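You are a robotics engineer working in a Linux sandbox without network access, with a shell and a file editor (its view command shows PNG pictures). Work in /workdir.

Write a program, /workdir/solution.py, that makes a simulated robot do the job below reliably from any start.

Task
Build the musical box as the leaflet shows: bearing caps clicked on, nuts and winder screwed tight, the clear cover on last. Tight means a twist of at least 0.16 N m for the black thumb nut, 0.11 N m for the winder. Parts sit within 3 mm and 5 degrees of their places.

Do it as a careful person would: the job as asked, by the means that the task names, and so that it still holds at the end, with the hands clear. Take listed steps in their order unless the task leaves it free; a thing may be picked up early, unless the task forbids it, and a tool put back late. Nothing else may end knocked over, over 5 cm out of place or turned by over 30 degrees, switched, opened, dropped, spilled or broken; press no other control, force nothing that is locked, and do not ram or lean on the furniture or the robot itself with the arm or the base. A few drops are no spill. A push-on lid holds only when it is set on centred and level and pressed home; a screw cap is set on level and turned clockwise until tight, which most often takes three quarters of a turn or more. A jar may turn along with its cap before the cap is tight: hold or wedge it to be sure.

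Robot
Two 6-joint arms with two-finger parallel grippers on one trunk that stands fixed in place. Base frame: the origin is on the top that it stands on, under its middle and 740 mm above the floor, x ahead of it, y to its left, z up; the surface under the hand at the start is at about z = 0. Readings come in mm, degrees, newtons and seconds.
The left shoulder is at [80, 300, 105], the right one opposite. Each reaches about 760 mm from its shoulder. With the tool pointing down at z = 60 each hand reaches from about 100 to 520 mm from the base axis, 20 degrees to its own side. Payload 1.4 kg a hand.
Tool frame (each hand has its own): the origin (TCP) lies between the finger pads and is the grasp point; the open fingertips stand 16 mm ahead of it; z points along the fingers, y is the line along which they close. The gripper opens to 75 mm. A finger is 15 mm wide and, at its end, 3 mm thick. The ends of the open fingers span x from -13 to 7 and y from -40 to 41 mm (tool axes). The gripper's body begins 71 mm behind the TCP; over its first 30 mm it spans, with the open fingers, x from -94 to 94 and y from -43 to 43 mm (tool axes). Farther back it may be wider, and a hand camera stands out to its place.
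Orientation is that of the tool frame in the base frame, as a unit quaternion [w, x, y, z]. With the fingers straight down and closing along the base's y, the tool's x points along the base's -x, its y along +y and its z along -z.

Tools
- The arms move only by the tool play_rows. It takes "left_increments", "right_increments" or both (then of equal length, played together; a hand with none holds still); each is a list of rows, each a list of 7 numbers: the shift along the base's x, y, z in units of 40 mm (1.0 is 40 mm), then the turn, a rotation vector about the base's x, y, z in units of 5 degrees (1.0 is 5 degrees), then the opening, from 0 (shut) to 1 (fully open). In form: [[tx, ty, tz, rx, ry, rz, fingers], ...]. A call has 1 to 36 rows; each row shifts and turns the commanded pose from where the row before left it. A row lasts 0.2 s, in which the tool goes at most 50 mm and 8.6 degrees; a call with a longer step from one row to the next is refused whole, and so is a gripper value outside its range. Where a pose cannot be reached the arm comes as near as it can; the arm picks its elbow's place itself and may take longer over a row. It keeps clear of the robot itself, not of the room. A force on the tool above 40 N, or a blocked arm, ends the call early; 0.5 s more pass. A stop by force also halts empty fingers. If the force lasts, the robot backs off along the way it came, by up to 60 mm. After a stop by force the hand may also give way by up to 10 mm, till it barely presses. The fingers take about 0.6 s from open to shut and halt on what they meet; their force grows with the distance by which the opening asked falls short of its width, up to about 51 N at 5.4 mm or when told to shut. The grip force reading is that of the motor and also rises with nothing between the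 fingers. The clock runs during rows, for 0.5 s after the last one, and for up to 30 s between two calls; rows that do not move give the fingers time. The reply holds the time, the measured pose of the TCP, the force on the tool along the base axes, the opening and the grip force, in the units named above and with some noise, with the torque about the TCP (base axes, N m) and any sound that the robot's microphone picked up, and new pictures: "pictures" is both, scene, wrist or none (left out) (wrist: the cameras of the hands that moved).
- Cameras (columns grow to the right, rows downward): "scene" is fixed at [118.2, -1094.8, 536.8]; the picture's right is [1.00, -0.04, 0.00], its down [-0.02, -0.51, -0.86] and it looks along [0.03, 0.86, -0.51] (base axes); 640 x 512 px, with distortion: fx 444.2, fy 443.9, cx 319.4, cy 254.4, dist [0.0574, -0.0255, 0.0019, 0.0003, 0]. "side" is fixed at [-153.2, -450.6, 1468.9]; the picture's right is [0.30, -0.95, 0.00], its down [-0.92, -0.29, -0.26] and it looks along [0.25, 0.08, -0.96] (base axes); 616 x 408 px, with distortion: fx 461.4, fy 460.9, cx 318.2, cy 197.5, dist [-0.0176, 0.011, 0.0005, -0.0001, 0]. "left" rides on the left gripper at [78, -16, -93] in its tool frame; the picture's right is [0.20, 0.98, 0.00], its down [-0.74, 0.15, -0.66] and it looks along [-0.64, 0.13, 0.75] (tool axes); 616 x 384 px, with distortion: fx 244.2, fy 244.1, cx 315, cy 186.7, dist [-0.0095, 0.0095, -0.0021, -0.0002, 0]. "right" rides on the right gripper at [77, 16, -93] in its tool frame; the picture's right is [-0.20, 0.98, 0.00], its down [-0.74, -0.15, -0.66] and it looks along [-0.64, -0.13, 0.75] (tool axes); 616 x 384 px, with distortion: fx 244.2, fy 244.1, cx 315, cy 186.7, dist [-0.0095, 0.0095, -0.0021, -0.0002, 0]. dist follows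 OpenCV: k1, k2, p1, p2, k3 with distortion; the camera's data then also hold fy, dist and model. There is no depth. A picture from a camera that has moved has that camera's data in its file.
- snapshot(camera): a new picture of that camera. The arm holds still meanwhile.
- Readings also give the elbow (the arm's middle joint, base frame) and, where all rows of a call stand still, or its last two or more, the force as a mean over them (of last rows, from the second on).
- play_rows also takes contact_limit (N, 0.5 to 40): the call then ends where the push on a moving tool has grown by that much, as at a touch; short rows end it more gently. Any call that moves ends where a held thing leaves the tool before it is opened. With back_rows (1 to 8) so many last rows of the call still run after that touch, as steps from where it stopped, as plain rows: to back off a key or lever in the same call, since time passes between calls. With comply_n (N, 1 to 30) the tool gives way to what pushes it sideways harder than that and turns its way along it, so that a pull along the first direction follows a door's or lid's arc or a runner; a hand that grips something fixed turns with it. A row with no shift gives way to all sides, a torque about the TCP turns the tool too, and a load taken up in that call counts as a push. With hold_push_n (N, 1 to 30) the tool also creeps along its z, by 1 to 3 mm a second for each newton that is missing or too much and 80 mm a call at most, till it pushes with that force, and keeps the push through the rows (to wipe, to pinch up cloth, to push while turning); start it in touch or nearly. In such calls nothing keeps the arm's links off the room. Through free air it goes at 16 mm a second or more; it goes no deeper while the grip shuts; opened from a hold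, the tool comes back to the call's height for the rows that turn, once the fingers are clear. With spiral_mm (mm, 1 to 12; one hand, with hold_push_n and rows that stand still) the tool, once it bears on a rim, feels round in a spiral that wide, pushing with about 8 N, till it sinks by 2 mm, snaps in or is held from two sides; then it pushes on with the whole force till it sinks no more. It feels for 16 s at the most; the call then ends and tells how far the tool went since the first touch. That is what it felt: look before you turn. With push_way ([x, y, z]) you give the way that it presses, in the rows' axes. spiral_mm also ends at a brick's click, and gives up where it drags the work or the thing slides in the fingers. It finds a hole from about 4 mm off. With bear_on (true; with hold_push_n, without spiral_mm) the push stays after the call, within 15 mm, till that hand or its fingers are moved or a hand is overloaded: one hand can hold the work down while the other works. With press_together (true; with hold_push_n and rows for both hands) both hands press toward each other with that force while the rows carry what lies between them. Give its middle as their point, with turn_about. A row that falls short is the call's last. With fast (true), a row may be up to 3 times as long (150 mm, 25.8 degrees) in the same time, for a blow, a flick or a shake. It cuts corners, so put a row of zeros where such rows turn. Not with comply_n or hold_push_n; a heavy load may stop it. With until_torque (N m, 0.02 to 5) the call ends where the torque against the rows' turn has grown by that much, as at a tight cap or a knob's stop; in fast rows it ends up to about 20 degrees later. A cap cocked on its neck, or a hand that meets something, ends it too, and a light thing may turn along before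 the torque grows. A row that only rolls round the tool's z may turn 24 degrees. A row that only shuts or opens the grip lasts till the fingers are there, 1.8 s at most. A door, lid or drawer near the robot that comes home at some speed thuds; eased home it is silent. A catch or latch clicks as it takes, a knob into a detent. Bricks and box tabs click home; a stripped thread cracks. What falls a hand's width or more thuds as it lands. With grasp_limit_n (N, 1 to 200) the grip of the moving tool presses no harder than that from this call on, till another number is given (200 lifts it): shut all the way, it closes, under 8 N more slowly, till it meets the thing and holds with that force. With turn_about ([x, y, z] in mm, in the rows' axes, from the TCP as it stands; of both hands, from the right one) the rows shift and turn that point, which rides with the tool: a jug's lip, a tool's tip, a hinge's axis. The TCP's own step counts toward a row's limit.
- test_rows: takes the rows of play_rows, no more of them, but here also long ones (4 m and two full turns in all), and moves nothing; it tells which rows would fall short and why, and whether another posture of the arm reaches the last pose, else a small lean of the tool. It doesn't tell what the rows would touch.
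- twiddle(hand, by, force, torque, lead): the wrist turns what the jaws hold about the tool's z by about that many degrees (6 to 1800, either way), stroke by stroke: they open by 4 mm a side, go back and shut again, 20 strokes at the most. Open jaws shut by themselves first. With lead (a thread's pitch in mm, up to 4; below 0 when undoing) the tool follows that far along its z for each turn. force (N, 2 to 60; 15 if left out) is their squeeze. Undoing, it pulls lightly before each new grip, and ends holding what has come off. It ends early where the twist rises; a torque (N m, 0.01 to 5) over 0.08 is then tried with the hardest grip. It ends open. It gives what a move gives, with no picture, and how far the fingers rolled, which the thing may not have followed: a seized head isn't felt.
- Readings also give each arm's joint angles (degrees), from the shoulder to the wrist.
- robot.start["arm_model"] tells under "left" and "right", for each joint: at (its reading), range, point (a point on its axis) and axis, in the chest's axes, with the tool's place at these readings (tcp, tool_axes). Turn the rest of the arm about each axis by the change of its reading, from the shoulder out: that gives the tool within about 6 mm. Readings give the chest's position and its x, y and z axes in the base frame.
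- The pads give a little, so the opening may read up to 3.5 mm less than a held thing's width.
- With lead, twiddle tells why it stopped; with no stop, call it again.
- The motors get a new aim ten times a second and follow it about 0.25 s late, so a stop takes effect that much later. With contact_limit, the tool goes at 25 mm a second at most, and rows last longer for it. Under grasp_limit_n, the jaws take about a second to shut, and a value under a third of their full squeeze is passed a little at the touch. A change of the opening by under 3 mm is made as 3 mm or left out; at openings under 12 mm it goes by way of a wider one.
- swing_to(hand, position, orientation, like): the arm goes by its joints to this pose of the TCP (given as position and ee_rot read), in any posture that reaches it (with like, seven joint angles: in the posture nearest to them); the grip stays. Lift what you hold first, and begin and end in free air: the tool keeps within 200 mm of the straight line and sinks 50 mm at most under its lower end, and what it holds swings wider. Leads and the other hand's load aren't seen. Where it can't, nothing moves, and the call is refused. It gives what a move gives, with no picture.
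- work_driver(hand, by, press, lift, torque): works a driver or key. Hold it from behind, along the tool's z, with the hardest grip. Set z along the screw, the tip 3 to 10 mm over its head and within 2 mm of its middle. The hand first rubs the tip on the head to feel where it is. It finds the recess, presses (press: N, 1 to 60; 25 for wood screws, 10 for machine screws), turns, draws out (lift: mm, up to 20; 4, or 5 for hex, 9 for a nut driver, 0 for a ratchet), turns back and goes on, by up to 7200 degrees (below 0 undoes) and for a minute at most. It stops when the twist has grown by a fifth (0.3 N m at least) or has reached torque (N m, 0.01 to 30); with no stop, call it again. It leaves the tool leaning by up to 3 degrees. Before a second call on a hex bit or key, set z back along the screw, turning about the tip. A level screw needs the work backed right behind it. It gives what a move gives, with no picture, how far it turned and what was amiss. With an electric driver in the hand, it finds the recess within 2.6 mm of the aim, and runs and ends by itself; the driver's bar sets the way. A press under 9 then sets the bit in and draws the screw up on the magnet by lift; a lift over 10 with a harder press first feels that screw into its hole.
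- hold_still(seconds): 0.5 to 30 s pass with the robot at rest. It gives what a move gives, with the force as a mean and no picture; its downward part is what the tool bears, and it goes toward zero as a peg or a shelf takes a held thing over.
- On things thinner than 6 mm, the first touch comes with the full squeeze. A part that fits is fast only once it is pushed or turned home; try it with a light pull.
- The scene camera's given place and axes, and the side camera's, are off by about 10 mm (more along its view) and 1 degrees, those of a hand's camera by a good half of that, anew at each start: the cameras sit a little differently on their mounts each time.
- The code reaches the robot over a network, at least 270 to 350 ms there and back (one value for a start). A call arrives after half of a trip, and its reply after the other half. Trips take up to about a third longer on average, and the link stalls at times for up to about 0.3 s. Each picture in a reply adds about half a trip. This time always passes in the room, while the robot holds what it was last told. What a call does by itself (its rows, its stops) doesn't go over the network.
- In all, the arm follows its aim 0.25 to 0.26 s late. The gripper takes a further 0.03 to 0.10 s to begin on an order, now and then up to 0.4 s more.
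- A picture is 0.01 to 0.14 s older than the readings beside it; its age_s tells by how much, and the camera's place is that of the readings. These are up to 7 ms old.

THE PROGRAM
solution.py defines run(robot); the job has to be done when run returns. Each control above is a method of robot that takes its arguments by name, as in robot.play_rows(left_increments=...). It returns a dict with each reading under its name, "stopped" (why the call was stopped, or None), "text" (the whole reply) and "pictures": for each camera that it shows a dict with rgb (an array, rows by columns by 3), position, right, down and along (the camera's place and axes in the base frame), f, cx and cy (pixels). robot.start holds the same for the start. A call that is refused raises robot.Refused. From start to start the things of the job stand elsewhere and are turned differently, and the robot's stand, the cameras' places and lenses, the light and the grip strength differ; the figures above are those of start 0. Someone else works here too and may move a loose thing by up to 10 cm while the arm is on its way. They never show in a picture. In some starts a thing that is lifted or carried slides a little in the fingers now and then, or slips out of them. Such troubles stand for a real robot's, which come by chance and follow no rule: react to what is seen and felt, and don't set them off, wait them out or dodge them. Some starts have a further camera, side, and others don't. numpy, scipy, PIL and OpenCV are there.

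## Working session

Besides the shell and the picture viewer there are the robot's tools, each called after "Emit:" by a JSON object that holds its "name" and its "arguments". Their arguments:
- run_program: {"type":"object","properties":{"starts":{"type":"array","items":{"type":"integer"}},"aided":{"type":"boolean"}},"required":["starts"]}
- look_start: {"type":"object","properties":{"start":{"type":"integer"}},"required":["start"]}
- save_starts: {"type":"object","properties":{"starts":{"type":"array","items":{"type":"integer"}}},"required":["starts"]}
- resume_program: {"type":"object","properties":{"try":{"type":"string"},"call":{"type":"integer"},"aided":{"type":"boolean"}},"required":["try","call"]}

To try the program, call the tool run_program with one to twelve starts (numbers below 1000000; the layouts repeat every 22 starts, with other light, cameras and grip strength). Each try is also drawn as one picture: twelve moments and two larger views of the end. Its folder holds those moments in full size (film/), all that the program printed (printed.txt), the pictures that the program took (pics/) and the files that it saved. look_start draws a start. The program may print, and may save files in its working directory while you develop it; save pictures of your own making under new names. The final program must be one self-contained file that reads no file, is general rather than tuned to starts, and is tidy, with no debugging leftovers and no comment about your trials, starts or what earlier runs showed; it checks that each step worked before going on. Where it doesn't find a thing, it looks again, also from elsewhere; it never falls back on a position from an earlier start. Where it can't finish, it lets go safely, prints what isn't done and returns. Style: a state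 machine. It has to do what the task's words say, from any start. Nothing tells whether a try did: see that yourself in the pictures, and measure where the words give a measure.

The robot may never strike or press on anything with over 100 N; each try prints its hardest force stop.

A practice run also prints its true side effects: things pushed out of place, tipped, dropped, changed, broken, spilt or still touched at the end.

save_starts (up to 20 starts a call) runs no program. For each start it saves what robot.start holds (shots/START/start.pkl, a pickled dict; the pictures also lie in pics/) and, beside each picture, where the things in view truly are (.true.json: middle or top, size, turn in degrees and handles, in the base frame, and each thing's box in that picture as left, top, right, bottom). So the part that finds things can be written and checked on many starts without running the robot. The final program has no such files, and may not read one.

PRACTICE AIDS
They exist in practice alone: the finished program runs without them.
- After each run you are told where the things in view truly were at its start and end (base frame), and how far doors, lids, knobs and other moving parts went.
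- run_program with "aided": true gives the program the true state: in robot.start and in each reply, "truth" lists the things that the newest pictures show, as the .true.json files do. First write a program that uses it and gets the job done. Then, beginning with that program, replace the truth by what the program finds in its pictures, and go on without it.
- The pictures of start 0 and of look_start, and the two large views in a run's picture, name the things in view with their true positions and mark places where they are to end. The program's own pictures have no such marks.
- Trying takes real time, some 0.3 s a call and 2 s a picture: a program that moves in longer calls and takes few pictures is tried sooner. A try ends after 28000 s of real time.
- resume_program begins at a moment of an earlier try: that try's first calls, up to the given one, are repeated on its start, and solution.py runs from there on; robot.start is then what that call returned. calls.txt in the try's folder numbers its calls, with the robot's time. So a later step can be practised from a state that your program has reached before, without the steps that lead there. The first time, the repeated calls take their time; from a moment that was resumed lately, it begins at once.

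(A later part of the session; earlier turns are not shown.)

```bash
cd /workdir; mkdir -p v; cat > tab.py <<'E'
import json,glob,pickle,sys
for s in range(40):
    th={}
    d=pickle.load(open(f'shots/{s}/start.pkl','rb'))
    print('== start',s, list(d['pictures']), d['right_position'], d['left_position'], d['chest position'], d['pictures']['scene']['position'], d['pictures']['side']['position'] if 'side' in d['pictures'] else None)
    for f in glob.glob(f'shots/{s}/pics/*.true.json'):
        for t in json.load(open(f))['things']:
            th[(t['name'],tuple(t['centre']))]=t
    if s<6 or s in(22,23):
      for k in sorted(th):
        t=th[k]
        print('   ',t['name'],t['centre'],t['size'],t['yaw'],t['tilt'],t['foot_top_z'],{a:b for a,b in t.items() if a not in('name','centre','size','yaw','tilt','foot_top_z','box')})
E
python3 tab.py
```

```text
== start 0 ['scene', 'right', 'left', 'side'] [399.2, -298.0, 131.0] [399.1, 298.0, 124.8] [0.0, 0.2, 104.9] [  118.2 -1094.8   536.8] [-153.2 -450.6 1468.9]
    air brake [383.0, -308.0, 12.0] [32.0, 15.0, 24.0] -179.0 0 [0.0, 24.0] {}
    bearing cap [300.0, -350.0, 5.0] [10.0, 27.0, 21.0] -164.0 90 [0.0, 10.0] {}
    bearing cap [303.0, -402.0, 5.0] [10.0, 27.0, 21.0] 122.0 90 [0.0, 10.0] {}
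    black piano key [316.0, 285.0, 15.0] [12.0, 200.0, 29.0] -180.0 0 [0.0, 29.0] {}
    black piano key [358.0, 285.0, 15.0] [12.0, 200.0, 29.0] -180.0 0 [0.0, 29.0] {}
    black thumb nut [74.0, -601.0, 7.0] [23.0, 23.0, 13.0] 31.0 0 [0.0, 13.0] {}
    black thumb nut [477.0, -471.0, 7.0] [23.0, 23.0, 13.0] 171.0 0 [0.0, 13.0] {}
    clear cover [442.0, -123.0, 50.0] [240.0, 130.0, 99.0] -89.0 0 [0.0, 99.0] {}
    copper clamp bar [436.0, -400.0, 16.0] [92.0, 18.0, 4.0] -90.0 0 [14.0, 18.0] {}
    fall board [447.0, 310.0, 15.0] [253.0, 15.0, 30.0] -90.0 0 [0.0, 30.0] {}
    front strip [403.0, 310.0, 12.0] [253.0, 14.0, 24.0] -90.0 0 [0.0, 24.0] {}
    governor wheel [359.0, -519.0, 9.0] [32.0, 32.0, 18.0] 63.0 0 [0.0, 18.0] {}
    pinned cylinder [12.0, -473.0, 15.0] [139.0, 34.0, 34.0] -144.0 2 [-3.0, 34.0] {}
    spring barrel [143.0, -504.0, 11.0] [41.0, 41.0, 21.0] 92.0 0 [0.0, 21.0] {}
    steel comb [375.0, -400.0, 17.0] [100.0, 54.0, 6.0] -90.0 0 [14.0, 20.0] {}
    winder [391.0, -599.0, 6.0] [32.0, 12.0, 29.0] -48.0 106 [-4.0, 15.0] {}
== start 1 ['scene', 'right', 'left', 'side'] [398.5, -298.0, 130.4] [399.3, 297.4, 120.4] [0.1, 0.0, 105.2] [ 45.4 806.8 424.1] [ 101.4   92.2 1030.1]
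    air brake [452.0, -37.0, 12.0] [32.0, 15.0, 24.0] 20.0 0 [0.0, 24.0] {}
    bearing cap [308.0, -30.0, 5.0] [10.0, 27.0, 21.0] -81.0 90 [0.0, 10.0] {}
    bearing cap [329.0, -250.0, 5.0] [10.0, 27.0, 21.0] 62.0 90 [0.0, 10.0] {}
    black thumb nut [25.0, -142.0, 7.0] [23.0, 23.0, 13.0] 6.0 0 [0.0, 13.0] {}
    black thumb nut [307.0, -203.0, 7.0] [23.0, 23.0, 13.0] -46.0 0 [0.0, 13.0] {}
    clear cover [448.0, 140.0, 50.0] [240.0, 130.0, 99.0] -90.0 0 [0.0, 99.0] {}
    comb rest [313.0, -118.0, 7.0] [90.0, 100.0, 14.0] -95.0 0 [0.0, 14.0] {}
    copper clamp bar [353.0, -122.0, 16.0] [92.0, 18.0, 4.0] -95.0 0 [14.0, 18.0] {}
    governor wheel [429.0, -227.0, 9.0] [32.0, 32.0, 18.0] -57.0 0 [0.0, 18.0] {}
    key block [255.0, 438.0, 29.0] [30.0, 125.0, 58.0] -90.0 0 [0.0, 58.0] {}
    key block [412.0, 438.0, 29.0] [30.0, 125.0, 58.0] -90.0 0 [0.0, 58.0] {}
    musical box base [275.0, 140.0, 37.0] [260.0, 150.0, 73.0] -90.0 0 [0.0, 73.0] {}
    pinned cylinder [106.0, -73.0, 20.0] [139.0, 34.0, 34.0] -73.0 0 [4.0, 37.0] {}
    spring barrel [132.0, -248.0, 11.0] [41.0, 41.0, 21.0] -88.0 0 [0.0, 21.0] {}
    steel comb [293.0, -117.0, 17.0] [100.0, 54.0, 6.0] -95.0 0 [14.0, 20.0] {}
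    winder [226.0, -223.0, 6.0] [32.0, 12.0, 29.0] -151.0 106 [-4.0, 15.0] {}
== start 2 ['scene', 'right', 'left', 'side'] [398.2, -297.6, 130.9] [398.4, 297.8, 128.4] [0.0, -0.0, 105.0] [ 655.6 -815.6  341.7] [-262.3  489.   667.8]
    air brake [432.0, -316.0, 12.0] [32.0, 15.0, 24.0] -121.0 0 [0.0, 24.0] {}
    bearing cap [294.0, -384.0, 5.0] [10.0, 27.0, 21.0] -23.0 90 [0.0, 10.0] {}
    bearing cap [446.0, -236.0, 5.0] [10.0, 27.0, 21.0] -75.0 90 [0.0, 10.0] {}
    black piano key [358.0, 485.0, 15.0] [12.0, 200.0, 29.0] -180.0 0 [0.0, 29.0] {}
    black thumb nut [329.0, -290.0, 7.0] [23.0, 23.0, 13.0] 158.0 0 [0.0, 13.0] {}
    black thumb nut [420.0, -181.0, 7.0] [23.0, 23.0, 13.0] -65.0 0 [0.0, 13.0] {}
    clear cover [441.0, 49.0, 50.0] [240.0, 130.0, 99.0] -88.0 0 [0.0, 99.0] {}
    comb rest [318.0, -179.0, 7.0] [90.0, 100.0, 14.0] -87.0 0 [0.0, 14.0] {}
    copper clamp bar [359.0, -177.0, 16.0] [92.0, 18.0, 4.0] -87.0 0 [14.0, 18.0] {}
    governor wheel [151.0, -307.0, 9.0] [32.0, 32.0, 18.0] 44.0 0 [0.0, 18.0] {}
    key block [255.0, 338.0, 29.0] [30.0, 125.0, 58.0] -90.0 0 [0.0, 58.0] {}
    key block [412.0, 338.0, 29.0] [30.0, 125.0, 58.0] -90.0 0 [0.0, 58.0] {}
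    pinned cylinder [219.0, -239.0, 20.0] [139.0, 34.0, 34.0] -80.0 0 [4.0, 37.0] {}
    spring barrel [193.0, -391.0, 11.0] [41.0, 41.0, 21.0] 109.0 0 [0.0, 21.0] {}
    steel comb [298.0, -180.0, 17.0] [100.0, 54.0, 6.0] -87.0 0 [14.0, 20.0] {}
    winder [119.0, -125.0, 6.0] [32.0, 12.0, 29.0] -134.0 106 [-4.0, 15.0] {}
== start 3 ['scene', 'right', 'left', 'side'] [398.7, -298.3, 130.8] [398.5, 297.8, 131.3] [0.1, 0.0, 105.0] [  601.1 -1098.8   439.3] [ -20.2  -95.2 1004.7]
    air brake [355.0, -265.0, 12.0] [32.0, 15.0, 24.0] -180.0 0 [0.0, 24.0] {}
    bearing cap [224.0, -206.0, 5.0] [10.0, 27.0, 21.0] -132.0 90 [0.0, 10.0] {}
    bearing cap [320.0, -117.0, 5.0] [10.0, 27.0, 21.0] -43.0 90 [0.0, 10.0] {}
    black thumb nut [300.0, -262.0, 7.0] [23.0, 23.0, 13.0] 142.0 0 [0.0, 13.0] {}
    black thumb nut [321.0, -191.0, 7.0] [23.0, 23.0, 13.0] 141.0 0 [0.0, 13.0] {}
    clear cover [441.0, 156.0, 50.0] [240.0, 130.0, 99.0] -91.0 0 [0.0, 99.0] {}
    comb rest [395.0, -100.0, 7.0] [90.0, 100.0, 14.0] -90.0 0 [0.0, 14.0] {}
    copper clamp bar [436.0, -100.0, 16.0] [92.0, 18.0, 4.0] -90.0 0 [14.0, 18.0] {}
    governor wheel [481.0, -119.0, 9.0] [32.0, 32.0, 18.0] -49.0 0 [0.0, 18.0] {}
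    key block [255.0, 438.0, 29.0] [30.0, 125.0, 58.0] -90.0 0 [0.0, 58.0] {}
    key block [412.0, 438.0, 29.0] [30.0, 125.0, 58.0] -90.0 0 [0.0, 58.0] {}
    musical box base [275.0, 140.0, 37.0] [260.0, 150.0, 73.0] -90.0 0 [0.0, 73.0] {}
    pinned cylinder [113.0, 28.0, 15.0] [139.0, 34.0, 34.0] -63.0 2 [-3.0, 34.0] {}
    spring barrel [116.0, -174.0, 11.0] [41.0, 41.0, 21.0] 179.0 0 [0.0, 21.0] {}
    steel comb [375.0, -100.0, 17.0] [100.0, 54.0, 6.0] -90.0 0 [14.0, 20.0] {}
    winder [437.0, -16.0, 6.0] [32.0, 12.0, 29.0] -169.0 106 [-4.0, 15.0] {}
== start 4 ['scene', 'right', 'left', 'side'] [398.9, -298.2, 130.8] [399.7, 297.8, 109.8] [-0.0, -0.1, 105.1] [  586.1 -1098.6   536.8] [ 76.9 313.  978.7]
    air brake [482.0, -17.0, 12.0] [32.0, 15.0, 24.0] 91.0 0 [0.0, 24.0] {}
    bearing cap [234.0, -314.0, 5.0] [10.0, 27.0, 21.0] -26.0 90 [0.0, 10.0] {}
    bearing cap [318.0, -259.0, 5.0] [10.0, 27.0, 21.0] -56.0 90 [0.0, 10.0] {}
    black thumb nut [62.0, -61.0, 7.0] [23.0, 23.0, 13.0] 37.0 0 [0.0, 13.0] {}
    black thumb nut [488.0, -108.0, 7.0] [23.0, 23.0, 13.0] -19.0 0 [0.0, 13.0] {}
    clear cover [440.0, 137.0, 50.0] [240.0, 130.0, 99.0] -92.0 0 [0.0, 99.0] {}
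    comb rest [395.0, -100.0, 7.0] [90.0, 100.0, 14.0] -90.0 0 [0.0, 14.0] {}
    copper clamp bar [436.0, -100.0, 16.0] [92.0, 18.0, 4.0] -90.0 0 [14.0, 18.0] {}
    governor wheel [155.0, -106.0, 9.0] [32.0, 32.0, 18.0] 22.0 0 [0.0, 18.0] {}
    key block [255.0, 438.0, 29.0] [30.0, 125.0, 58.0] -90.0 0 [0.0, 58.0] {}
    key block [412.0, 438.0, 29.0] [30.0, 125.0, 58.0] -90.0 0 [0.0, 58.0] {}
    musical box base [275.0, 140.0, 37.0] [260.0, 150.0, 73.0] -90.0 0 [0.0, 73.0] {}
    pinned cylinder [268.0, -85.0, 18.0] [139.0, 34.0, 34.0] -49.0 12 [-7.0, 44.0] {}
    spring barrel [241.0, -248.0, 11.0] [41.0, 41.0, 21.0] 40.0 0 [0.0, 21.0] {}
    steel comb [375.0, -100.0, 17.0] [100.0, 54.0, 6.0] -90.0 0 [14.0, 20.0] {}
    winder [404.0, -190.0, 6.0] [32.0, 12.0, 29.0] 161.0 106 [-4.0, 15.0] {}
== start 5 ['scene', 'right', 'left', 'side'] [86.2, -642.2, 131.9] [397.8, 297.6, 131.8] [-0.1, 0.0, 105.2] [688.5 599.6 557.6] [  44.9   -8.5 1134.1]
    air brake [452.0, -470.0, 12.0] [32.0, 15.0, 24.0] 126.0 0 [0.0, 24.0] {}
    bearing cap [152.0, -508.0, 5.0] [10.0, 27.0, 21.0] 146.0 90 [0.0, 10.0] {}
    bearing cap [428.0, -550.0, 5.0] [10.0, 27.0, 21.0] -15.0 90 [0.0, 10.0] {}
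    black piano key [316.0, 285.0, 15.0] [12.0, 200.0, 29.0] -180.0 0 [0.0, 29.0] {}
    black piano key [358.0, 285.0, 15.0] [12.0, 200.0, 29.0] -180.0 0 [0.0, 29.0] {}
    black thumb nut [302.0, -620.0, 7.0] [23.0, 23.0, 13.0] 134.0 0 [0.0, 13.0] {}
    black thumb nut [355.0, -600.0, 7.0] [23.0, 23.0, 13.0] 82.0 0 [0.0, 13.0] {}
    clear cover [448.0, -160.0, 50.0] [240.0, 130.0, 99.0] -90.0 0 [0.0, 99.0] {}
    copper clamp bar [489.0, -360.0, 16.0] [92.0, 18.0, 4.0] -100.0 0 [14.0, 18.0] {}
    fall board [447.0, 310.0, 15.0] [253.0, 15.0, 30.0] -90.0 0 [0.0, 30.0] {}
    front strip [403.0, 310.0, 12.0] [253.0, 14.0, 24.0] -90.0 0 [0.0, 24.0] {}
    governor wheel [235.0, -501.0, 9.0] [32.0, 32.0, 18.0] 169.0 0 [0.0, 18.0] {}
    pinned cylinder [314.0, -432.0, 15.0] [139.0, 34.0, 34.0] 78.0 2 [-3.0, 34.0] {}
    spring barrel [165.0, -612.0, 11.0] [41.0, 41.0, 21.0] -5.0 0 [0.0, 21.0] {}
    steel comb [429.0, -350.0, 17.0] [100.0, 54.0, 6.0] -100.0 0 [14.0, 20.0] {}
    winder [141.0, -392.0, 6.0] [32.0, 12.0, 29.0] 173.0 106 [-4.0, 15.0] {}
== start 6 ['scene', 'right', 'left', 'side'] [398.7, -297.8, 130.7] [397.1, 297.9, 131.9] [-0.1, 0.1, 105.2] [  748.2 -1435.7   656.4] [ 96.4 255.2 997.2]
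== start 7 ['scene', 'right', 'left', 'side'] [398.9, -298.1, 130.6] [398.8, 297.4, 131.2] [-0.0, 0.0, 105.1] [ -428.  -1083.5   905.2] [ -51.1 -232.4 1473.3]
== start 8 ['scene', 'right', 'left', 'side'] [399.1, -298.0, 130.9] [396.8, 298.0, 131.9] [-0.1, -0.1, 105.1] [   -4.2 -1451.6   427.7] [-195.3 -451.4 1419.9]
== start 9 ['scene', 'right', 'left', 'side'] [397.2, -297.9, 129.7] [398.5, 298.1, 124.7] [-0.1, 0.0, 105.3] [ -756.1 -1148.5   487.5] [ 139.2 -128.8  974.4]
== start 10 ['scene', 'right', 'left', 'side'] [399.1, -298.3, 130.6] [398.3, 297.5, 131.8] [-0.1, 0.1, 105.0] [ 622.5 -743.2  446.5] [  66.5   35.9 1044.4]
== start 11 ['scene', 'right', 'left', 'side'] [397.6, -298.3, 130.8] [398.7, 297.5, 131.8] [0.0, -0.0, 105.0] [  756.4 -1115.3   395.5] [  17.5  145.5 1037.3]
== start 12 ['scene', 'right', 'left', 'side'] [399.1, -298.1, 130.6] [399.6, 297.9, 116.7] [0.1, -0.0, 105.0] [  625.4 -1452.    784.8] [  25.1   39.  1036.9]
== start 13 ['scene', 'right', 'left', 'side'] [398.2, -298.2, 131.0] [398.7, 298.0, 128.4] [-0.0, 0.1, 105.0] [  749.6 -1382.9   693. ] [-205.5  385.6  835.8]
== start 14 ['scene', 'right', 'left', 'side'] [400.0, -297.8, 130.5] [399.0, 297.5, 122.5] [-0.0, -0.0, 104.9] [  -16.  -1018.2   316.4] [ 265.1 -258.5 1097.7]
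== start 15 ['scene', 'right', 'left', 'side'] [397.8, -297.9, 130.6] [397.4, 298.4, 131.6] [0.1, -0.0, 105.0] [ 852.1 -992.3  413.5] [  47.2  178.3 1038.9]
== start 16 ['scene', 'right', 'left', 'side'] [397.5, -297.8, 130.8] [399.4, 298.0, 117.6] [0.1, -0.1, 105.1] [ 580.6 -716.4  419.5] [  66.7  -92.3 1020. ]
== start 17 ['scene', 'right', 'left', 'side'] [398.7, -297.8, 130.9] [397.2, 297.7, 132.1] [0.1, 0.1, 105.0] [  94.3 -802.6  311.8] [112.4 228.2 950.4]
== start 18 ['scene', 'right', 'left', 'side'] [397.7, -297.8, 130.7] [397.5, 298.0, 131.3] [-0.0, 0.2, 104.9] [ 274.5 -836.1  332. ] [ 104.2   18.6 1036.1]
== start 19 ['scene', 'right', 'left', 'side'] [159.2, -539.8, 131.6] [398.5, 297.9, 131.7] [0.1, 0.0, 105.0] [ -128.9 -1403.8   557.2] [ 321.8   97.5 1121.1]
== start 20 ['scene', 'right', 'left', 'side'] [399.5, -298.2, 130.4] [398.7, 297.9, 125.6] [0.1, -0.0, 105.1] [-410.5  608.1  389.3] [ 150.8  138.8 1063.6]
== start 21 ['scene', 'right', 'left', 'side'] [398.6, -298.1, 130.9] [399.9, 297.4, 110.5] [0.1, 0.0, 105.2] [-323.2  680.1  420.7] [  22.2  144.3 1036.8]
== start 22 ['scene', 'right', 'left', 'side'] [399.2, -298.1, 130.9] [398.9, 297.9, 124.7] [-0.1, 0.1, 104.9] [   37.9 -1074.3   574.3] [-129.  -452.5 1101.4]
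    air brake [383.0, -308.0, 12.0] [32.0, 15.0, 24.0] -179.0 0 [0.0, 24.0] {}
    bearing cap [300.0, -350.0, 5.0] [10.0, 27.0, 21.0] -164.0 90 [0.0, 10.0] {}
    bearing cap [303.0, -402.0, 5.0] [10.0, 27.0, 21.0] 122.0 90 [0.0, 10.0] {}
    black piano key [316.0, 285.0, 15.0] [12.0, 200.0, 29.0] -180.0 0 [0.0, 29.0] {}
    black piano key [358.0, 285.0, 15.0] [12.0, 200.0, 29.0] -180.0 0 [0.0, 29.0] {}
    black thumb nut [74.0, -601.0, 7.0] [23.0, 23.0, 13.0] 31.0 0 [0.0, 13.0] {}
    black thumb nut [477.0, -471.0, 7.0] [23.0, 23.0, 13.0] 171.0 0 [0.0, 13.0] {}
    clear cover [442.0, -123.0, 50.0] [240.0, 130.0, 99.0] -89.0 0 [0.0, 99.0] {}
    copper clamp bar [436.0, -400.0, 16.0] [92.0, 18.0, 4.0] -90.0 0 [14.0, 18.0] {}
    fall board [447.0, 310.0, 15.0] [253.0, 15.0, 30.0] -90.0 0 [0.0, 30.0] {}
    front strip [403.0, 310.0, 12.0] [253.0, 14.0, 24.0] -90.0 0 [0.0, 24.0] {}
    governor wheel [359.0, -519.0, 9.0] [32.0, 32.0, 18.0] 63.0 0 [0.0, 18.0] {}
    pinned cylinder [12.0, -473.0, 15.0] [139.0, 34.0, 34.0] -144.0 2 [-3.0, 34.0] {}
    spring barrel [143.0, -504.0, 11.0] [41.0, 41.0, 21.0] 92.0 0 [0.0, 21.0] {}
    steel comb [375.0, -400.0, 17.0] [100.0, 54.0, 6.0] -90.0 0 [14.0, 20.0] {}
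    winder [391.0, -599.0, 6.0] [32.0, 12.0, 29.0] -48.0 106 [-4.0, 15.0] {}
== start 23 ['scene', 'right', 'left', 'side'] [398.6, -297.8, 130.8] [399.3, 297.5, 120.1] [0.1, 0.0, 105.0] [ -220.4 -1099.7   451.8] [-155.4  -18.1  967.4]
    air brake [452.0, -37.0, 12.0] [32.0, 15.0, 24.0] 20.0 0 [0.0, 24.0] {}
    bearing cap [308.0, -30.0, 5.0] [10.0, 27.0, 21.0] -81.0 90 [0.0, 10.0] {}
    bearing cap [329.0, -250.0, 5.0] [10.0, 27.0, 21.0] 62.0 90 [0.0, 10.0] {}
    black thumb nut [25.0, -142.0, 7.0] [23.0, 23.0, 13.0] 6.0 0 [0.0, 13.0] {}
    black thumb nut [307.0, -203.0, 7.0] [23.0, 23.0, 13.0] -46.0 0 [0.0, 13.0] {}
    clear cover [448.0, 140.0, 50.0] [240.0, 130.0, 99.0] -90.0 0 [0.0, 99.0] {}
    comb rest [313.0, -118.0, 7.0] [90.0, 100.0, 14.0] -95.0 0 [0.0, 14.0] {}
    copper clamp bar [353.0, -122.0, 16.0] [92.0, 18.0, 4.0] -95.0 0 [14.0, 18.0] {}
    governor wheel [429.0, -227.0, 9.0] [32.0, 32.0, 18.0] -57.0 0 [0.0, 18.0] {}
    key block [255.0, 438.0, 29.0] [30.0, 125.0, 58.0] -90.0 0 [0.0, 58.0] {}
    key block [412.0, 438.0, 29.0] [30.0, 125.0, 58.0] -90.0 0 [0.0, 58.0] {}
    musical box base [275.0, 140.0, 37.0] [260.0, 150.0, 73.0] -90.0 0 [0.0, 73.0] {}
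    pinned cylinder [106.0, -73.0, 20.0] [139.0, 34.0, 34.0] -73.0 0 [4.0, 37.0] {}
    spring barrel [132.0, -248.0, 11.0] [41.0, 41.0, 21.0] -88.0 0 [0.0, 21.0] {}
    steel comb [293.0, -117.0, 17.0] [100.0, 54.0, 6.0] -95.0 0 [14.0, 20.0] {}
    winder [226.0, -223.0, 6.0] [32.0, 12.0, 29.0] -151.0 106 [-4.0, 15.0] {}
== start 24 ['scene', 'right', 'left', 'side'] [398.2, -297.6, 130.9] [399.0, 298.1, 128.6] [-0.0, -0.2, 105.2] [-314.   938.9  656.6] [ 60.  480.  861.5]
== start 25 ['scene', 'right', 'left', 'side'] [398.7, -298.2, 130.6] [399.0, 298.1, 131.4] [0.1, 0.2, 105.0] [  606.8 -1475.9   643.1] [  81.8  211.3 1002.7]
== start 26 ['scene', 'right', 'left', 'side'] [398.5, -298.2, 131.0] [399.5, 297.8, 109.7] [-0.0, 0.1, 105.0] [785.7 475.4 527.9] [ 110.9   67.1 1043.3]
== start 27 ['scene', 'right', 'left', 'side'] [86.0, -642.5, 131.8] [397.9, 297.5, 131.5] [0.1, 0.2, 105.0] [ -282.2 -1349.2   543.7] [ 342.1  -45.6 1148. ]
== start 28 ['scene', 'right', 'left', 'side'] [398.6, -297.8, 130.7] [397.0, 297.8, 131.8] [0.1, -0.2, 105.1] [  623.8 -1085.9   498.8] [-8.0000e-01 -1.2470e+02  1.0168e+03]
== start 29 ['scene', 'right', 'left', 'side'] [398.9, -298.2, 130.8] [398.6, 297.5, 131.3] [-0.1, 0.1, 105.0] [ -525.9 -1701.9   482.2] [-263.6 -805.2  756.3]
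== start 30 ['scene', 'right', 'left', 'side'] [398.9, -298.0, 130.8] [397.0, 297.6, 131.9] [-0.0, 0.1, 105.1] [  122.9 -1094.5   467.7] [ -72.  -446.2 1453. ]
== start 31 ['scene', 'right', 'left', 'side'] [397.1, -298.0, 129.5] [398.6, 298.0, 124.5] [0.1, -0.1, 104.9] [ -805.2 -1072.9   583.6] [  64.9 -114.6  962.7]
== start 32 ['scene', 'right', 'left', 'side'] [399.4, -298.6, 130.9] [398.1, 297.4, 131.7] [-0.0, -0.0, 105.0] [-362.3  545.9  525.4] [  16.6  118.6 1024.6]
== start 33 ['scene', 'right', 'left', 'side'] [397.7, -298.1, 130.8] [398.5, 297.5, 131.5] [-0.1, -0.0, 105.0] [-107.4 -804.4  533.7] [  93.8   99.6 1057.1]
== start 34 ['scene', 'right', 'left', 'side'] [398.9, -298.0, 130.8] [399.9, 297.8, 116.8] [0.0, 0.1, 105.0] [ 259.2 -861.3  360. ] [  91.8 -113.  1043.1]
== start 35 ['scene', 'right', 'left', 'side'] [398.1, -297.9, 130.7] [398.5, 297.8, 128.9] [-0.0, -0.0, 104.8] [  793.2 -1383.9   633.4] [  64.3   13.2 1018.8]
== start 36 ['scene', 'right', 'left', 'side'] [400.0, -297.9, 130.2] [398.7, 297.6, 122.7] [0.0, 0.1, 105.0] [-85.5 -47.3 631.8] [ 531.8 -160.9 1411.4]
== start 37 ['scene', 'right', 'left', 'side'] [397.8, -297.8, 130.6] [397.7, 298.2, 131.6] [0.1, 0.0, 104.9] [ 949.1 -917.6  402.2] [  27.9   25.2 1056.3]
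== start 38 ['scene', 'right', 'left', 'side'] [397.6, -297.9, 130.7] [399.6, 297.9, 117.5] [-0.0, -0.0, 105.1] [-377.1  545.8  494.9] [ 117.7  -23.7 1030.8]
== start 39 ['scene', 'right', 'left', 'side'] [398.9, -298.1, 130.6] [397.3, 297.8, 132.1] [-0.2, -0.0, 104.9] [-275.7  537.3  496.4] [ 13.1 126.9 954.1]
```

```bash
cd /workdir; python3 -c "
import cv2,numpy as np
for k in range(0,24,6):
    ims=[cv2.imread(f'shots/{s}/pics/000_scene.png') for s in range(k,k+6)]
    ims=[cv2.resize(i,(640,512)) for i in ims]
    cv2.imwrite(f'v/scenes{k}.png',np.vstack([np.hstack(ims[:3]),np.hstack(ims[3:])]))
"
```

```text
(no output)
```

View /workdir/v/scenes0.png

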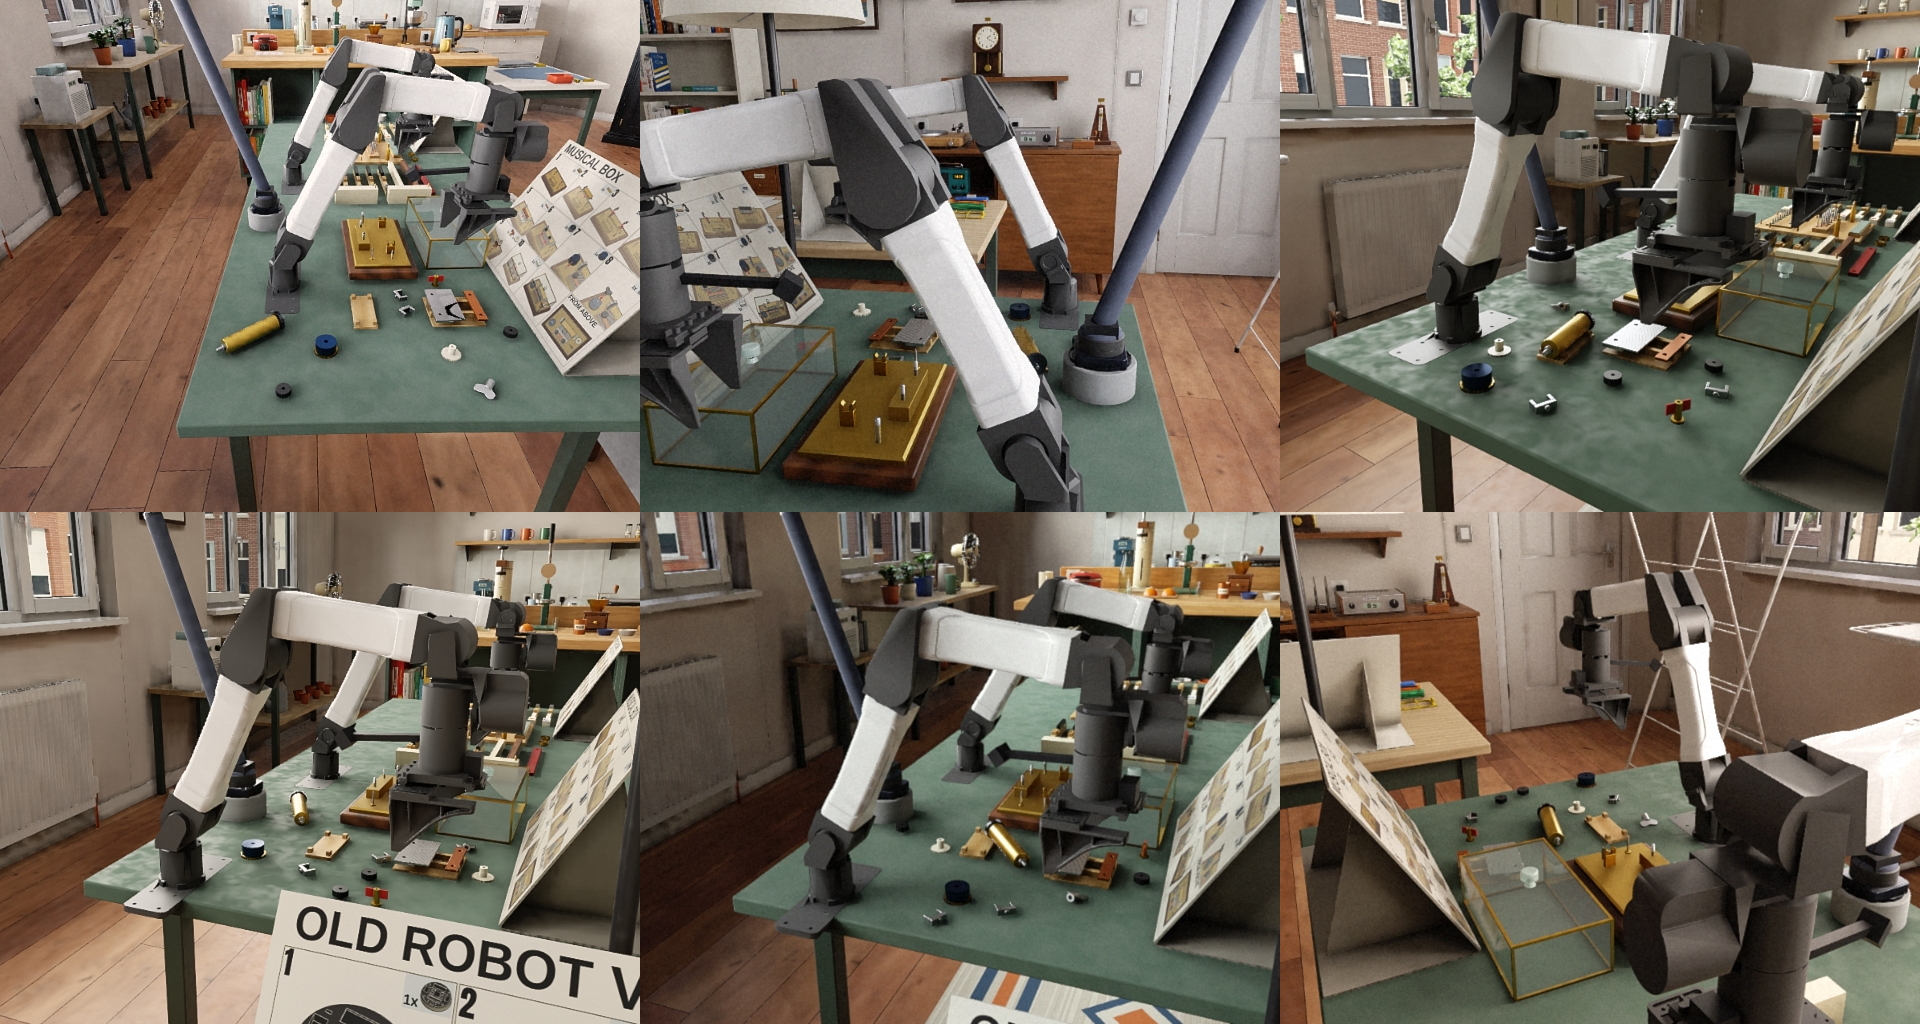

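```bash
cd /workdir; cat > truth.py <<'E'
import json,glob,pickle,sys
import numpy as np
def things(s):
    th={}
    for ss in (s%22, s%22+22):
        for f in glob.glob(f'shots/{ss}/pics/*.true.json'):
            for t in json.load(open(f))['things']:
                th[(t['name'],tuple(np.round(np.array(t['centre'])/6)))]=t
    return list(th.values())
if __name__=='__main__':
    import cv2
    tiles=[]
    for s in range(22):
        T=things(s)
        im=np.full((420,520,3),255,np.uint8)
        def P(x,y): return (int(200-y*0.4+0),int(340-x*0.55*0.4/0.55*1.0*1.3))
        sc=0.42
        def P(x,y): return (int(round(200-y*sc)),int(round(330-x*sc)))
        for yy in (300,-300):
            cv2.circle(im,P(60,yy),int(35*sc),(0,0,0),2)
        for t in T:
            c=t['centre'];sz=t['size'];a=np.radians(t['yaw'])
            u=np.array([np.cos(a),np.sin(a)]);v=np.array([-u[1],u[0]])
            pts=[P(*(np.array(c[:2])+i*u*sz[0]/2+j*v*sz[1]/2)) for i,j in((1,1),(1,-1),(-1,-1),(-1,1))]
            cv2.polylines(im,[np.array(pts)],True,(200,0,0),1)
            cv2.putText(im,t['name'].split()[-1][:4],P(c[0],c[1]),0,0.4,(0,0,200),1)
        cv2.putText(im,str(s),(5,20),0,0.7,(0,0,0),2)
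        cv2.rectangle(im,(0,0),(519,419),(0,0,0),1)
        tiles.append(im[60:400])
        cv2.putText(tiles[-1],str(s),(5,20),0,0.7,(0,0,0),2)
        print(s,'; '.join(f"{t['name'].split()[-1]} {t['centre'][0]:.0f},{t['centre'][1]:.0f},{t['centre'][2]:.0f} y{t['yaw']:.0f} t{t['tilt']}" for t in sorted(T,key=lambda t:t['name']) if t['name'] not in('black piano key','key block','fall board','front strip')))
    tiles+= [tiles[0]*0+255]*2
    for k in range(2):
        cv2.imwrite(f'v/lay{k}.png',np.vstack([np.hstack(tiles[k*12+i*3:k*12+i*3+3]) for i in range(4)]))
E
python3 truth.py
```

```text
0 brake 383,-308,12 y-179 t0; cap 300,-350,5 y-164 t90; cap 303,-402,5 y122 t90; nut 74,-601,7 y31 t0; nut 477,-471,7 y171 t0; cover 442,-123,50 y-89 t0; bar 436,-400,16 y-90 t0; wheel 359,-519,9 y63 t0; cylinder 12,-473,15 y-144 t2; barrel 143,-504,11 y92 t0; comb 375,-400,17 y-90 t0; winder 391,-599,6 y-48 t106
1 brake 452,-37,12 y20 t0; cap 329,-250,5 y62 t90; cap 308,-30,5 y-81 t90; nut 307,-203,7 y-46 t0; nut 25,-142,7 y6 t0; cover 448,140,50 y-90 t0; rest 313,-118,7 y-95 t0; bar 353,-122,16 y-95 t0; wheel 429,-227,9 y-57 t0; base 275,140,37 y-90 t0; cylinder 106,-73,20 y-73 t0; barrel 132,-248,11 y-88 t0; comb 293,-117,17 y-95 t0; winder 226,-223,6 y-151 t106
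2 brake 432,-316,12 y-121 t0; cap 294,-384,5 y-23 t90; cap 446,-236,5 y-75 t90; nut 329,-290,7 y158 t0; nut 420,-181,7 y-65 t0; cover 441,49,50 y-88 t0; rest 318,-179,7 y-87 t0; bar 359,-177,16 y-87 t0; wheel 151,-307,9 y44 t0; cylinder 219,-239,20 y-80 t0; barrel 193,-391,11 y109 t0; comb 298,-180,17 y-87 t0; winder 119,-125,6 y-134 t106
3 brake 355,-265,12 y-180 t0; cap 224,-206,5 y-132 t90; cap 320,-117,5 y-43 t90; nut 321,-191,7 y141 t0; nut 300,-262,7 y142 t0; cover 441,156,50 y-91 t0; rest 395,-100,7 y-90 t0; bar 436,-100,16 y-90 t0; wheel 481,-119,9 y-49 t0; base 275,140,37 y-90 t0; cylinder 113,28,15 y-63 t2; barrel 116,-174,11 y179 t0; comb 375,-100,17 y-90 t0; winder 437,-16,6 y-169 t106
4 brake 482,-17,12 y91 t0; cap 234,-314,5 y-26 t90; cap 318,-259,5 y-56 t90; nut 62,-61,7 y37 t0; nut 488,-108,7 y-19 t0; cover 440,137,50 y-92 t0; rest 395,-100,7 y-90 t0; bar 436,-100,16 y-90 t0; wheel 155,-106,9 y22 t0; base 275,140,37 y-90 t0; cylinder 268,-85,18 y-49 t12; barrel 241,-248,11 y40 t0; comb 375,-100,17 y-90 t0; winder 404,-190,6 y161 t106
5 brake 452,-470,12 y126 t0; cap 428,-550,5 y-15 t90; cap 152,-508,5 y146 t90; nut 355,-600,7 y82 t0; nut 302,-620,7 y134 t0; cover 448,-160,50 y-90 t0; bar 489,-360,16 y-100 t0; wheel 235,-501,9 y169 t0; cylinder 314,-432,15 y78 t2; barrel 165,-612,11 y-5 t0; comb 429,-350,17 y-100 t0; winder 141,-392,6 y173 t106
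6 brake 215,-53,12 y175 t0; cap 377,-52,5 y-92 t90; cap 200,-207,5 y76 t90; nut 402,-216,7 y-116 t0; nut 429,-81,7 y-122 t0; cover 441,155,50 y-92 t0; rest 328,-129,7 y-95 t0; bar 369,-133,16 y-95 t0; wheel 158,-77,9 y-24 t0; base 275,140,37 y-90 t0; cylinder 121,40,20 y-119 t0; barrel 84,-155,11 y-70 t0; comb 308,-128,17 y-95 t0; winder 221,-295,6 y-56 t106
7 brake 220,-536,12 y-126 t0; cap 453,-464,5 y-1 t90; cap 160,-247,5 y-116 t90; nut 273,-536,7 y142 t0; nut 313,-629,7 y118 t0; cover 439,-201,50 y-90 t0; bar 407,-403,16 y-97 t0; wheel 373,-511,9 y114 t0; cylinder 244,-426,20 y-97 t0; barrel 91,-555,11 y107 t0; comb 346,-396,17 y-97 t0; winder 352,-573,6 y-56 t106
8 brake 392,-613,12 y-142 t0; cap 262,-550,5 y-60 t90; cap 482,-478,5 y33 t90; nut 300,-349,7 y-74 t0; nut 219,-493,7 y96 t0; cover 440,-137,50 y-91 t0; bar 435,-404,16 y-90 t0; wheel 295,-411,9 y112 t0; cylinder 108,-475,15 y173 t2; barrel 112,-553,11 y-48 t0; comb 374,-404,17 y-90 t0; winder 453,-304,6 y-56 t106
9 brake 324,-272,12 y-44 t0; cap 472,-172,5 y-40 t90; cap 147,26,5 y-161 t90; nut 385,-270,7 y46 t0; nut 91,-6,7 y103 t0; cover 448,140,50 y-90 t0; rest 384,-109,7 y-87 t0; bar 425,-107,16 y-87 t0; wheel 7,-177,9 y134 t0; base 275,140,37 y-90 t0; cylinder 243,-31,16 y3 t101; barrel 248,-221,11 y67 t0; comb 364,-110,17 y-87 t0; winder 341,-215,6 y121 t106
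10 brake 229,-85,12 y-150 t0; cap 160,-75,5 y-69 t90; cap 305,-295,5 y-65 t90; nut 438,-67,7 y-155 t0; nut 368,-370,7 y76 t0; cover 437,92,50 y-89 t0; rest 395,-150,7 y-90 t0; bar 436,-150,16 y-90 t0; wheel 397,-313,9 y-94 t0; cylinder 88,-112,20 y-88 t0; barrel 247,-197,11 y-47 t0; comb 375,-150,17 y-90 t0; winder 249,-270,6 y-49 t106
11 brake 413,-365,12 y147 t0; cap 211,-332,5 y-137 t90; cap 389,-99,5 y0 t90; nut 359,-309,7 y-70 t0; nut 295,-322,7 y-178 t0; cover 444,51,50 y-90 t0; rest 395,-200,7 y-90 t0; bar 436,-200,16 y-90 t0; wheel 261,-176,9 y-65 t0; cylinder 88,-144,19 y-33 t2; barrel 263,-266,11 y69 t0; comb 375,-200,17 y-90 t0; winder 465,-117,6 y148 t106
12 brake 96,-146,12 y-178 t0; cap 314,-105,5 y-178 t90; cap 320,-33,5 y29 t90; nut 349,-267,7 y43 t0; nut 416,-311,7 y-64 t0; cover 442,155,50 y-91 t0; rest 440,-83,7 y-77 t0; bar 480,-73,16 y-77 t0; wheel 369,-187,9 y-28 t0; base 275,140,37 y-90 t0; cylinder 216,-91,20 y-85 t0; barrel 108,-46,11 y178 t0; comb 421,-87,17 y-77 t0; winder 161,-293,6 y-132 t106
13 brake 438,-109,12 y-40 t0; cap 263,-174,5 y-18 t90; cap 412,-19,5 y10 t90; nut 137,-233,7 y-54 t0; nut 282,-277,7 y-20 t0; cover 398,140,50 y-90 t0; rest 345,-100,7 y-90 t0; bar 386,-100,16 y-90 t0; wheel 95,62,9 y-27 t0; base 225,140,37 y-90 t0; cylinder 89,-110,15 y24 t56; barrel 339,-221,11 y82 t0; comb 325,-100,17 y-90 t0; winder 249,-103,6 y-54 t106
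14 brake 340,-458,12 y-27 t0; cap 485,-243,5 y57 t90; cap 273,-508,5 y24 t90; nut 482,-297,7 y-128 t0; nut 148,-215,7 y19 t0; cover 437,-89,50 y-90 t0; rest 394,-318,7 y-97 t0; bar 435,-323,16 y-97 t0; wheel 426,-426,9 y-72 t0; cylinder 91,-474,15 y-107 t2; barrel 300,-241,11 y-2 t0; comb 374,-316,17 y-97 t0; winder 179,-450,6 y27 t106
15 brake 286,-62,12 y150 t0; cap 475,-168,5 y-179 t90; cap 71,-171,5 y177 t90; nut 179,-191,7 y122 t0; nut 398,-303,7 y-132 t0; cover 443,127,50 y-89 t0; rest 393,-102,7 y-93 t0; bar 434,-105,16 y-93 t0; wheel 283,-257,9 y151 t0; base 275,140,37 y-90 t0; cylinder 31,-103,15 y16 t2; barrel 425,-241,11 y5 t0; comb 373,-101,17 y-93 t0; winder 310,-198,6 y-43 t106
16 brake 328,-285,12 y-26 t0; cap 419,-262,5 y175 t90; cap 432,-13,5 y4 t90; nut 290,-188,7 y-150 t0; nut 200,-242,7 y-83 t0; cover 448,140,50 y-90 t0; rest 402,-123,7 y-91 t0; bar 443,-124,16 y-91 t0; wheel 242,-41,9 y117 t0; base 275,140,37 y-90 t0; cylinder 118,-32,20 y-77 t0; barrel 215,-160,11 y-122 t0; comb 383,-122,17 y-91 t0; winder 50,-156,6 y122 t106
17 brake 337,-313,12 y166 t0; cap 140,-27,5 y72 t90; cap 460,-129,5 y-136 t90; nut 249,-286,7 y-61 t0; nut 327,-49,7 y132 t0; cover 443,147,50 y-89 t0; rest 342,-151,7 y-119 t0; bar 377,-171,16 y-119 t0; wheel 182,-277,9 y170 t0; base 275,140,37 y-90 t0; cylinder 187,-177,15 y-4 t2; barrel 305,-259,11 y-5 t0; comb 324,-141,17 y-119 t0; winder 484,-40,6 y-165 t106
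18 brake 382,-261,12 y106 t0; cap 323,-27,5 y43 t90; cap 314,-243,5 y-136 t90; nut 222,-207,7 y-178 t0; nut 292,-156,7 y-139 t0; cover 443,163,50 y-92 t0; rest 423,-117,7 y-67 t0; bar 461,-101,16 y-67 t0; wheel 135,-119,9 y167 t0; base 275,140,37 y-90 t0; cylinder 104,11,20 y-82 t0; barrel 251,-94,11 y41 t0; comb 405,-125,17 y-67 t0; winder 420,0,6 y-17 t106
19 brake 447,-476,12 y-67 t0; cap 392,-479,5 y153 t90; cap 288,-521,5 y178 t90; nut 167,-589,7 y115 t0; nut 165,-234,7 y7 t0; cover 441,-185,50 y-88 t0; bar 435,-383,16 y-91 t0; wheel 131,-382,9 y-153 t0; cylinder 367,-617,15 y-12 t2; barrel 233,-527,11 y177 t0; comb 374,-382,17 y-91 t0; winder 289,-357,6 y38 t106
20 brake 425,-245,12 y127 t0; cap 375,-375,5 y16 t90; cap 188,-373,5 y27 t90; nut 186,-217,7 y136 t0; nut 322,-294,7 y59 t0; cover 448,40,50 y-90 t0; rest 333,-177,7 y-85 t0; bar 374,-173,16 y-85 t0; wheel 387,-318,9 y157 t0; cylinder 62,-107,18 y161 t5; barrel 227,-296,11 y-89 t0; comb 313,-179,17 y-85 t0; winder 451,-159,6 y51 t106
21 brake 226,-190,12 y159 t0; cap 349,-291,5 y-123 t90; cap 197,-318,5 y36 t90; nut 234,-100,7 y109 t0; nut 324,-351,7 y-48 t0; cover 386,83,50 y-92 t0; rest 386,-181,7 y-118 t0; bar 423,-200,16 y-118 t0; wheel 200,-243,9 y55 t0; leaflet 569,-110,133 y-90 t0; cylinder 22,-117,18 y161 t5; barrel 264,-316,11 y-108 t0; comb 369,-171,17 y-118 t0; winder 182,-107,6 y170 t106
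```

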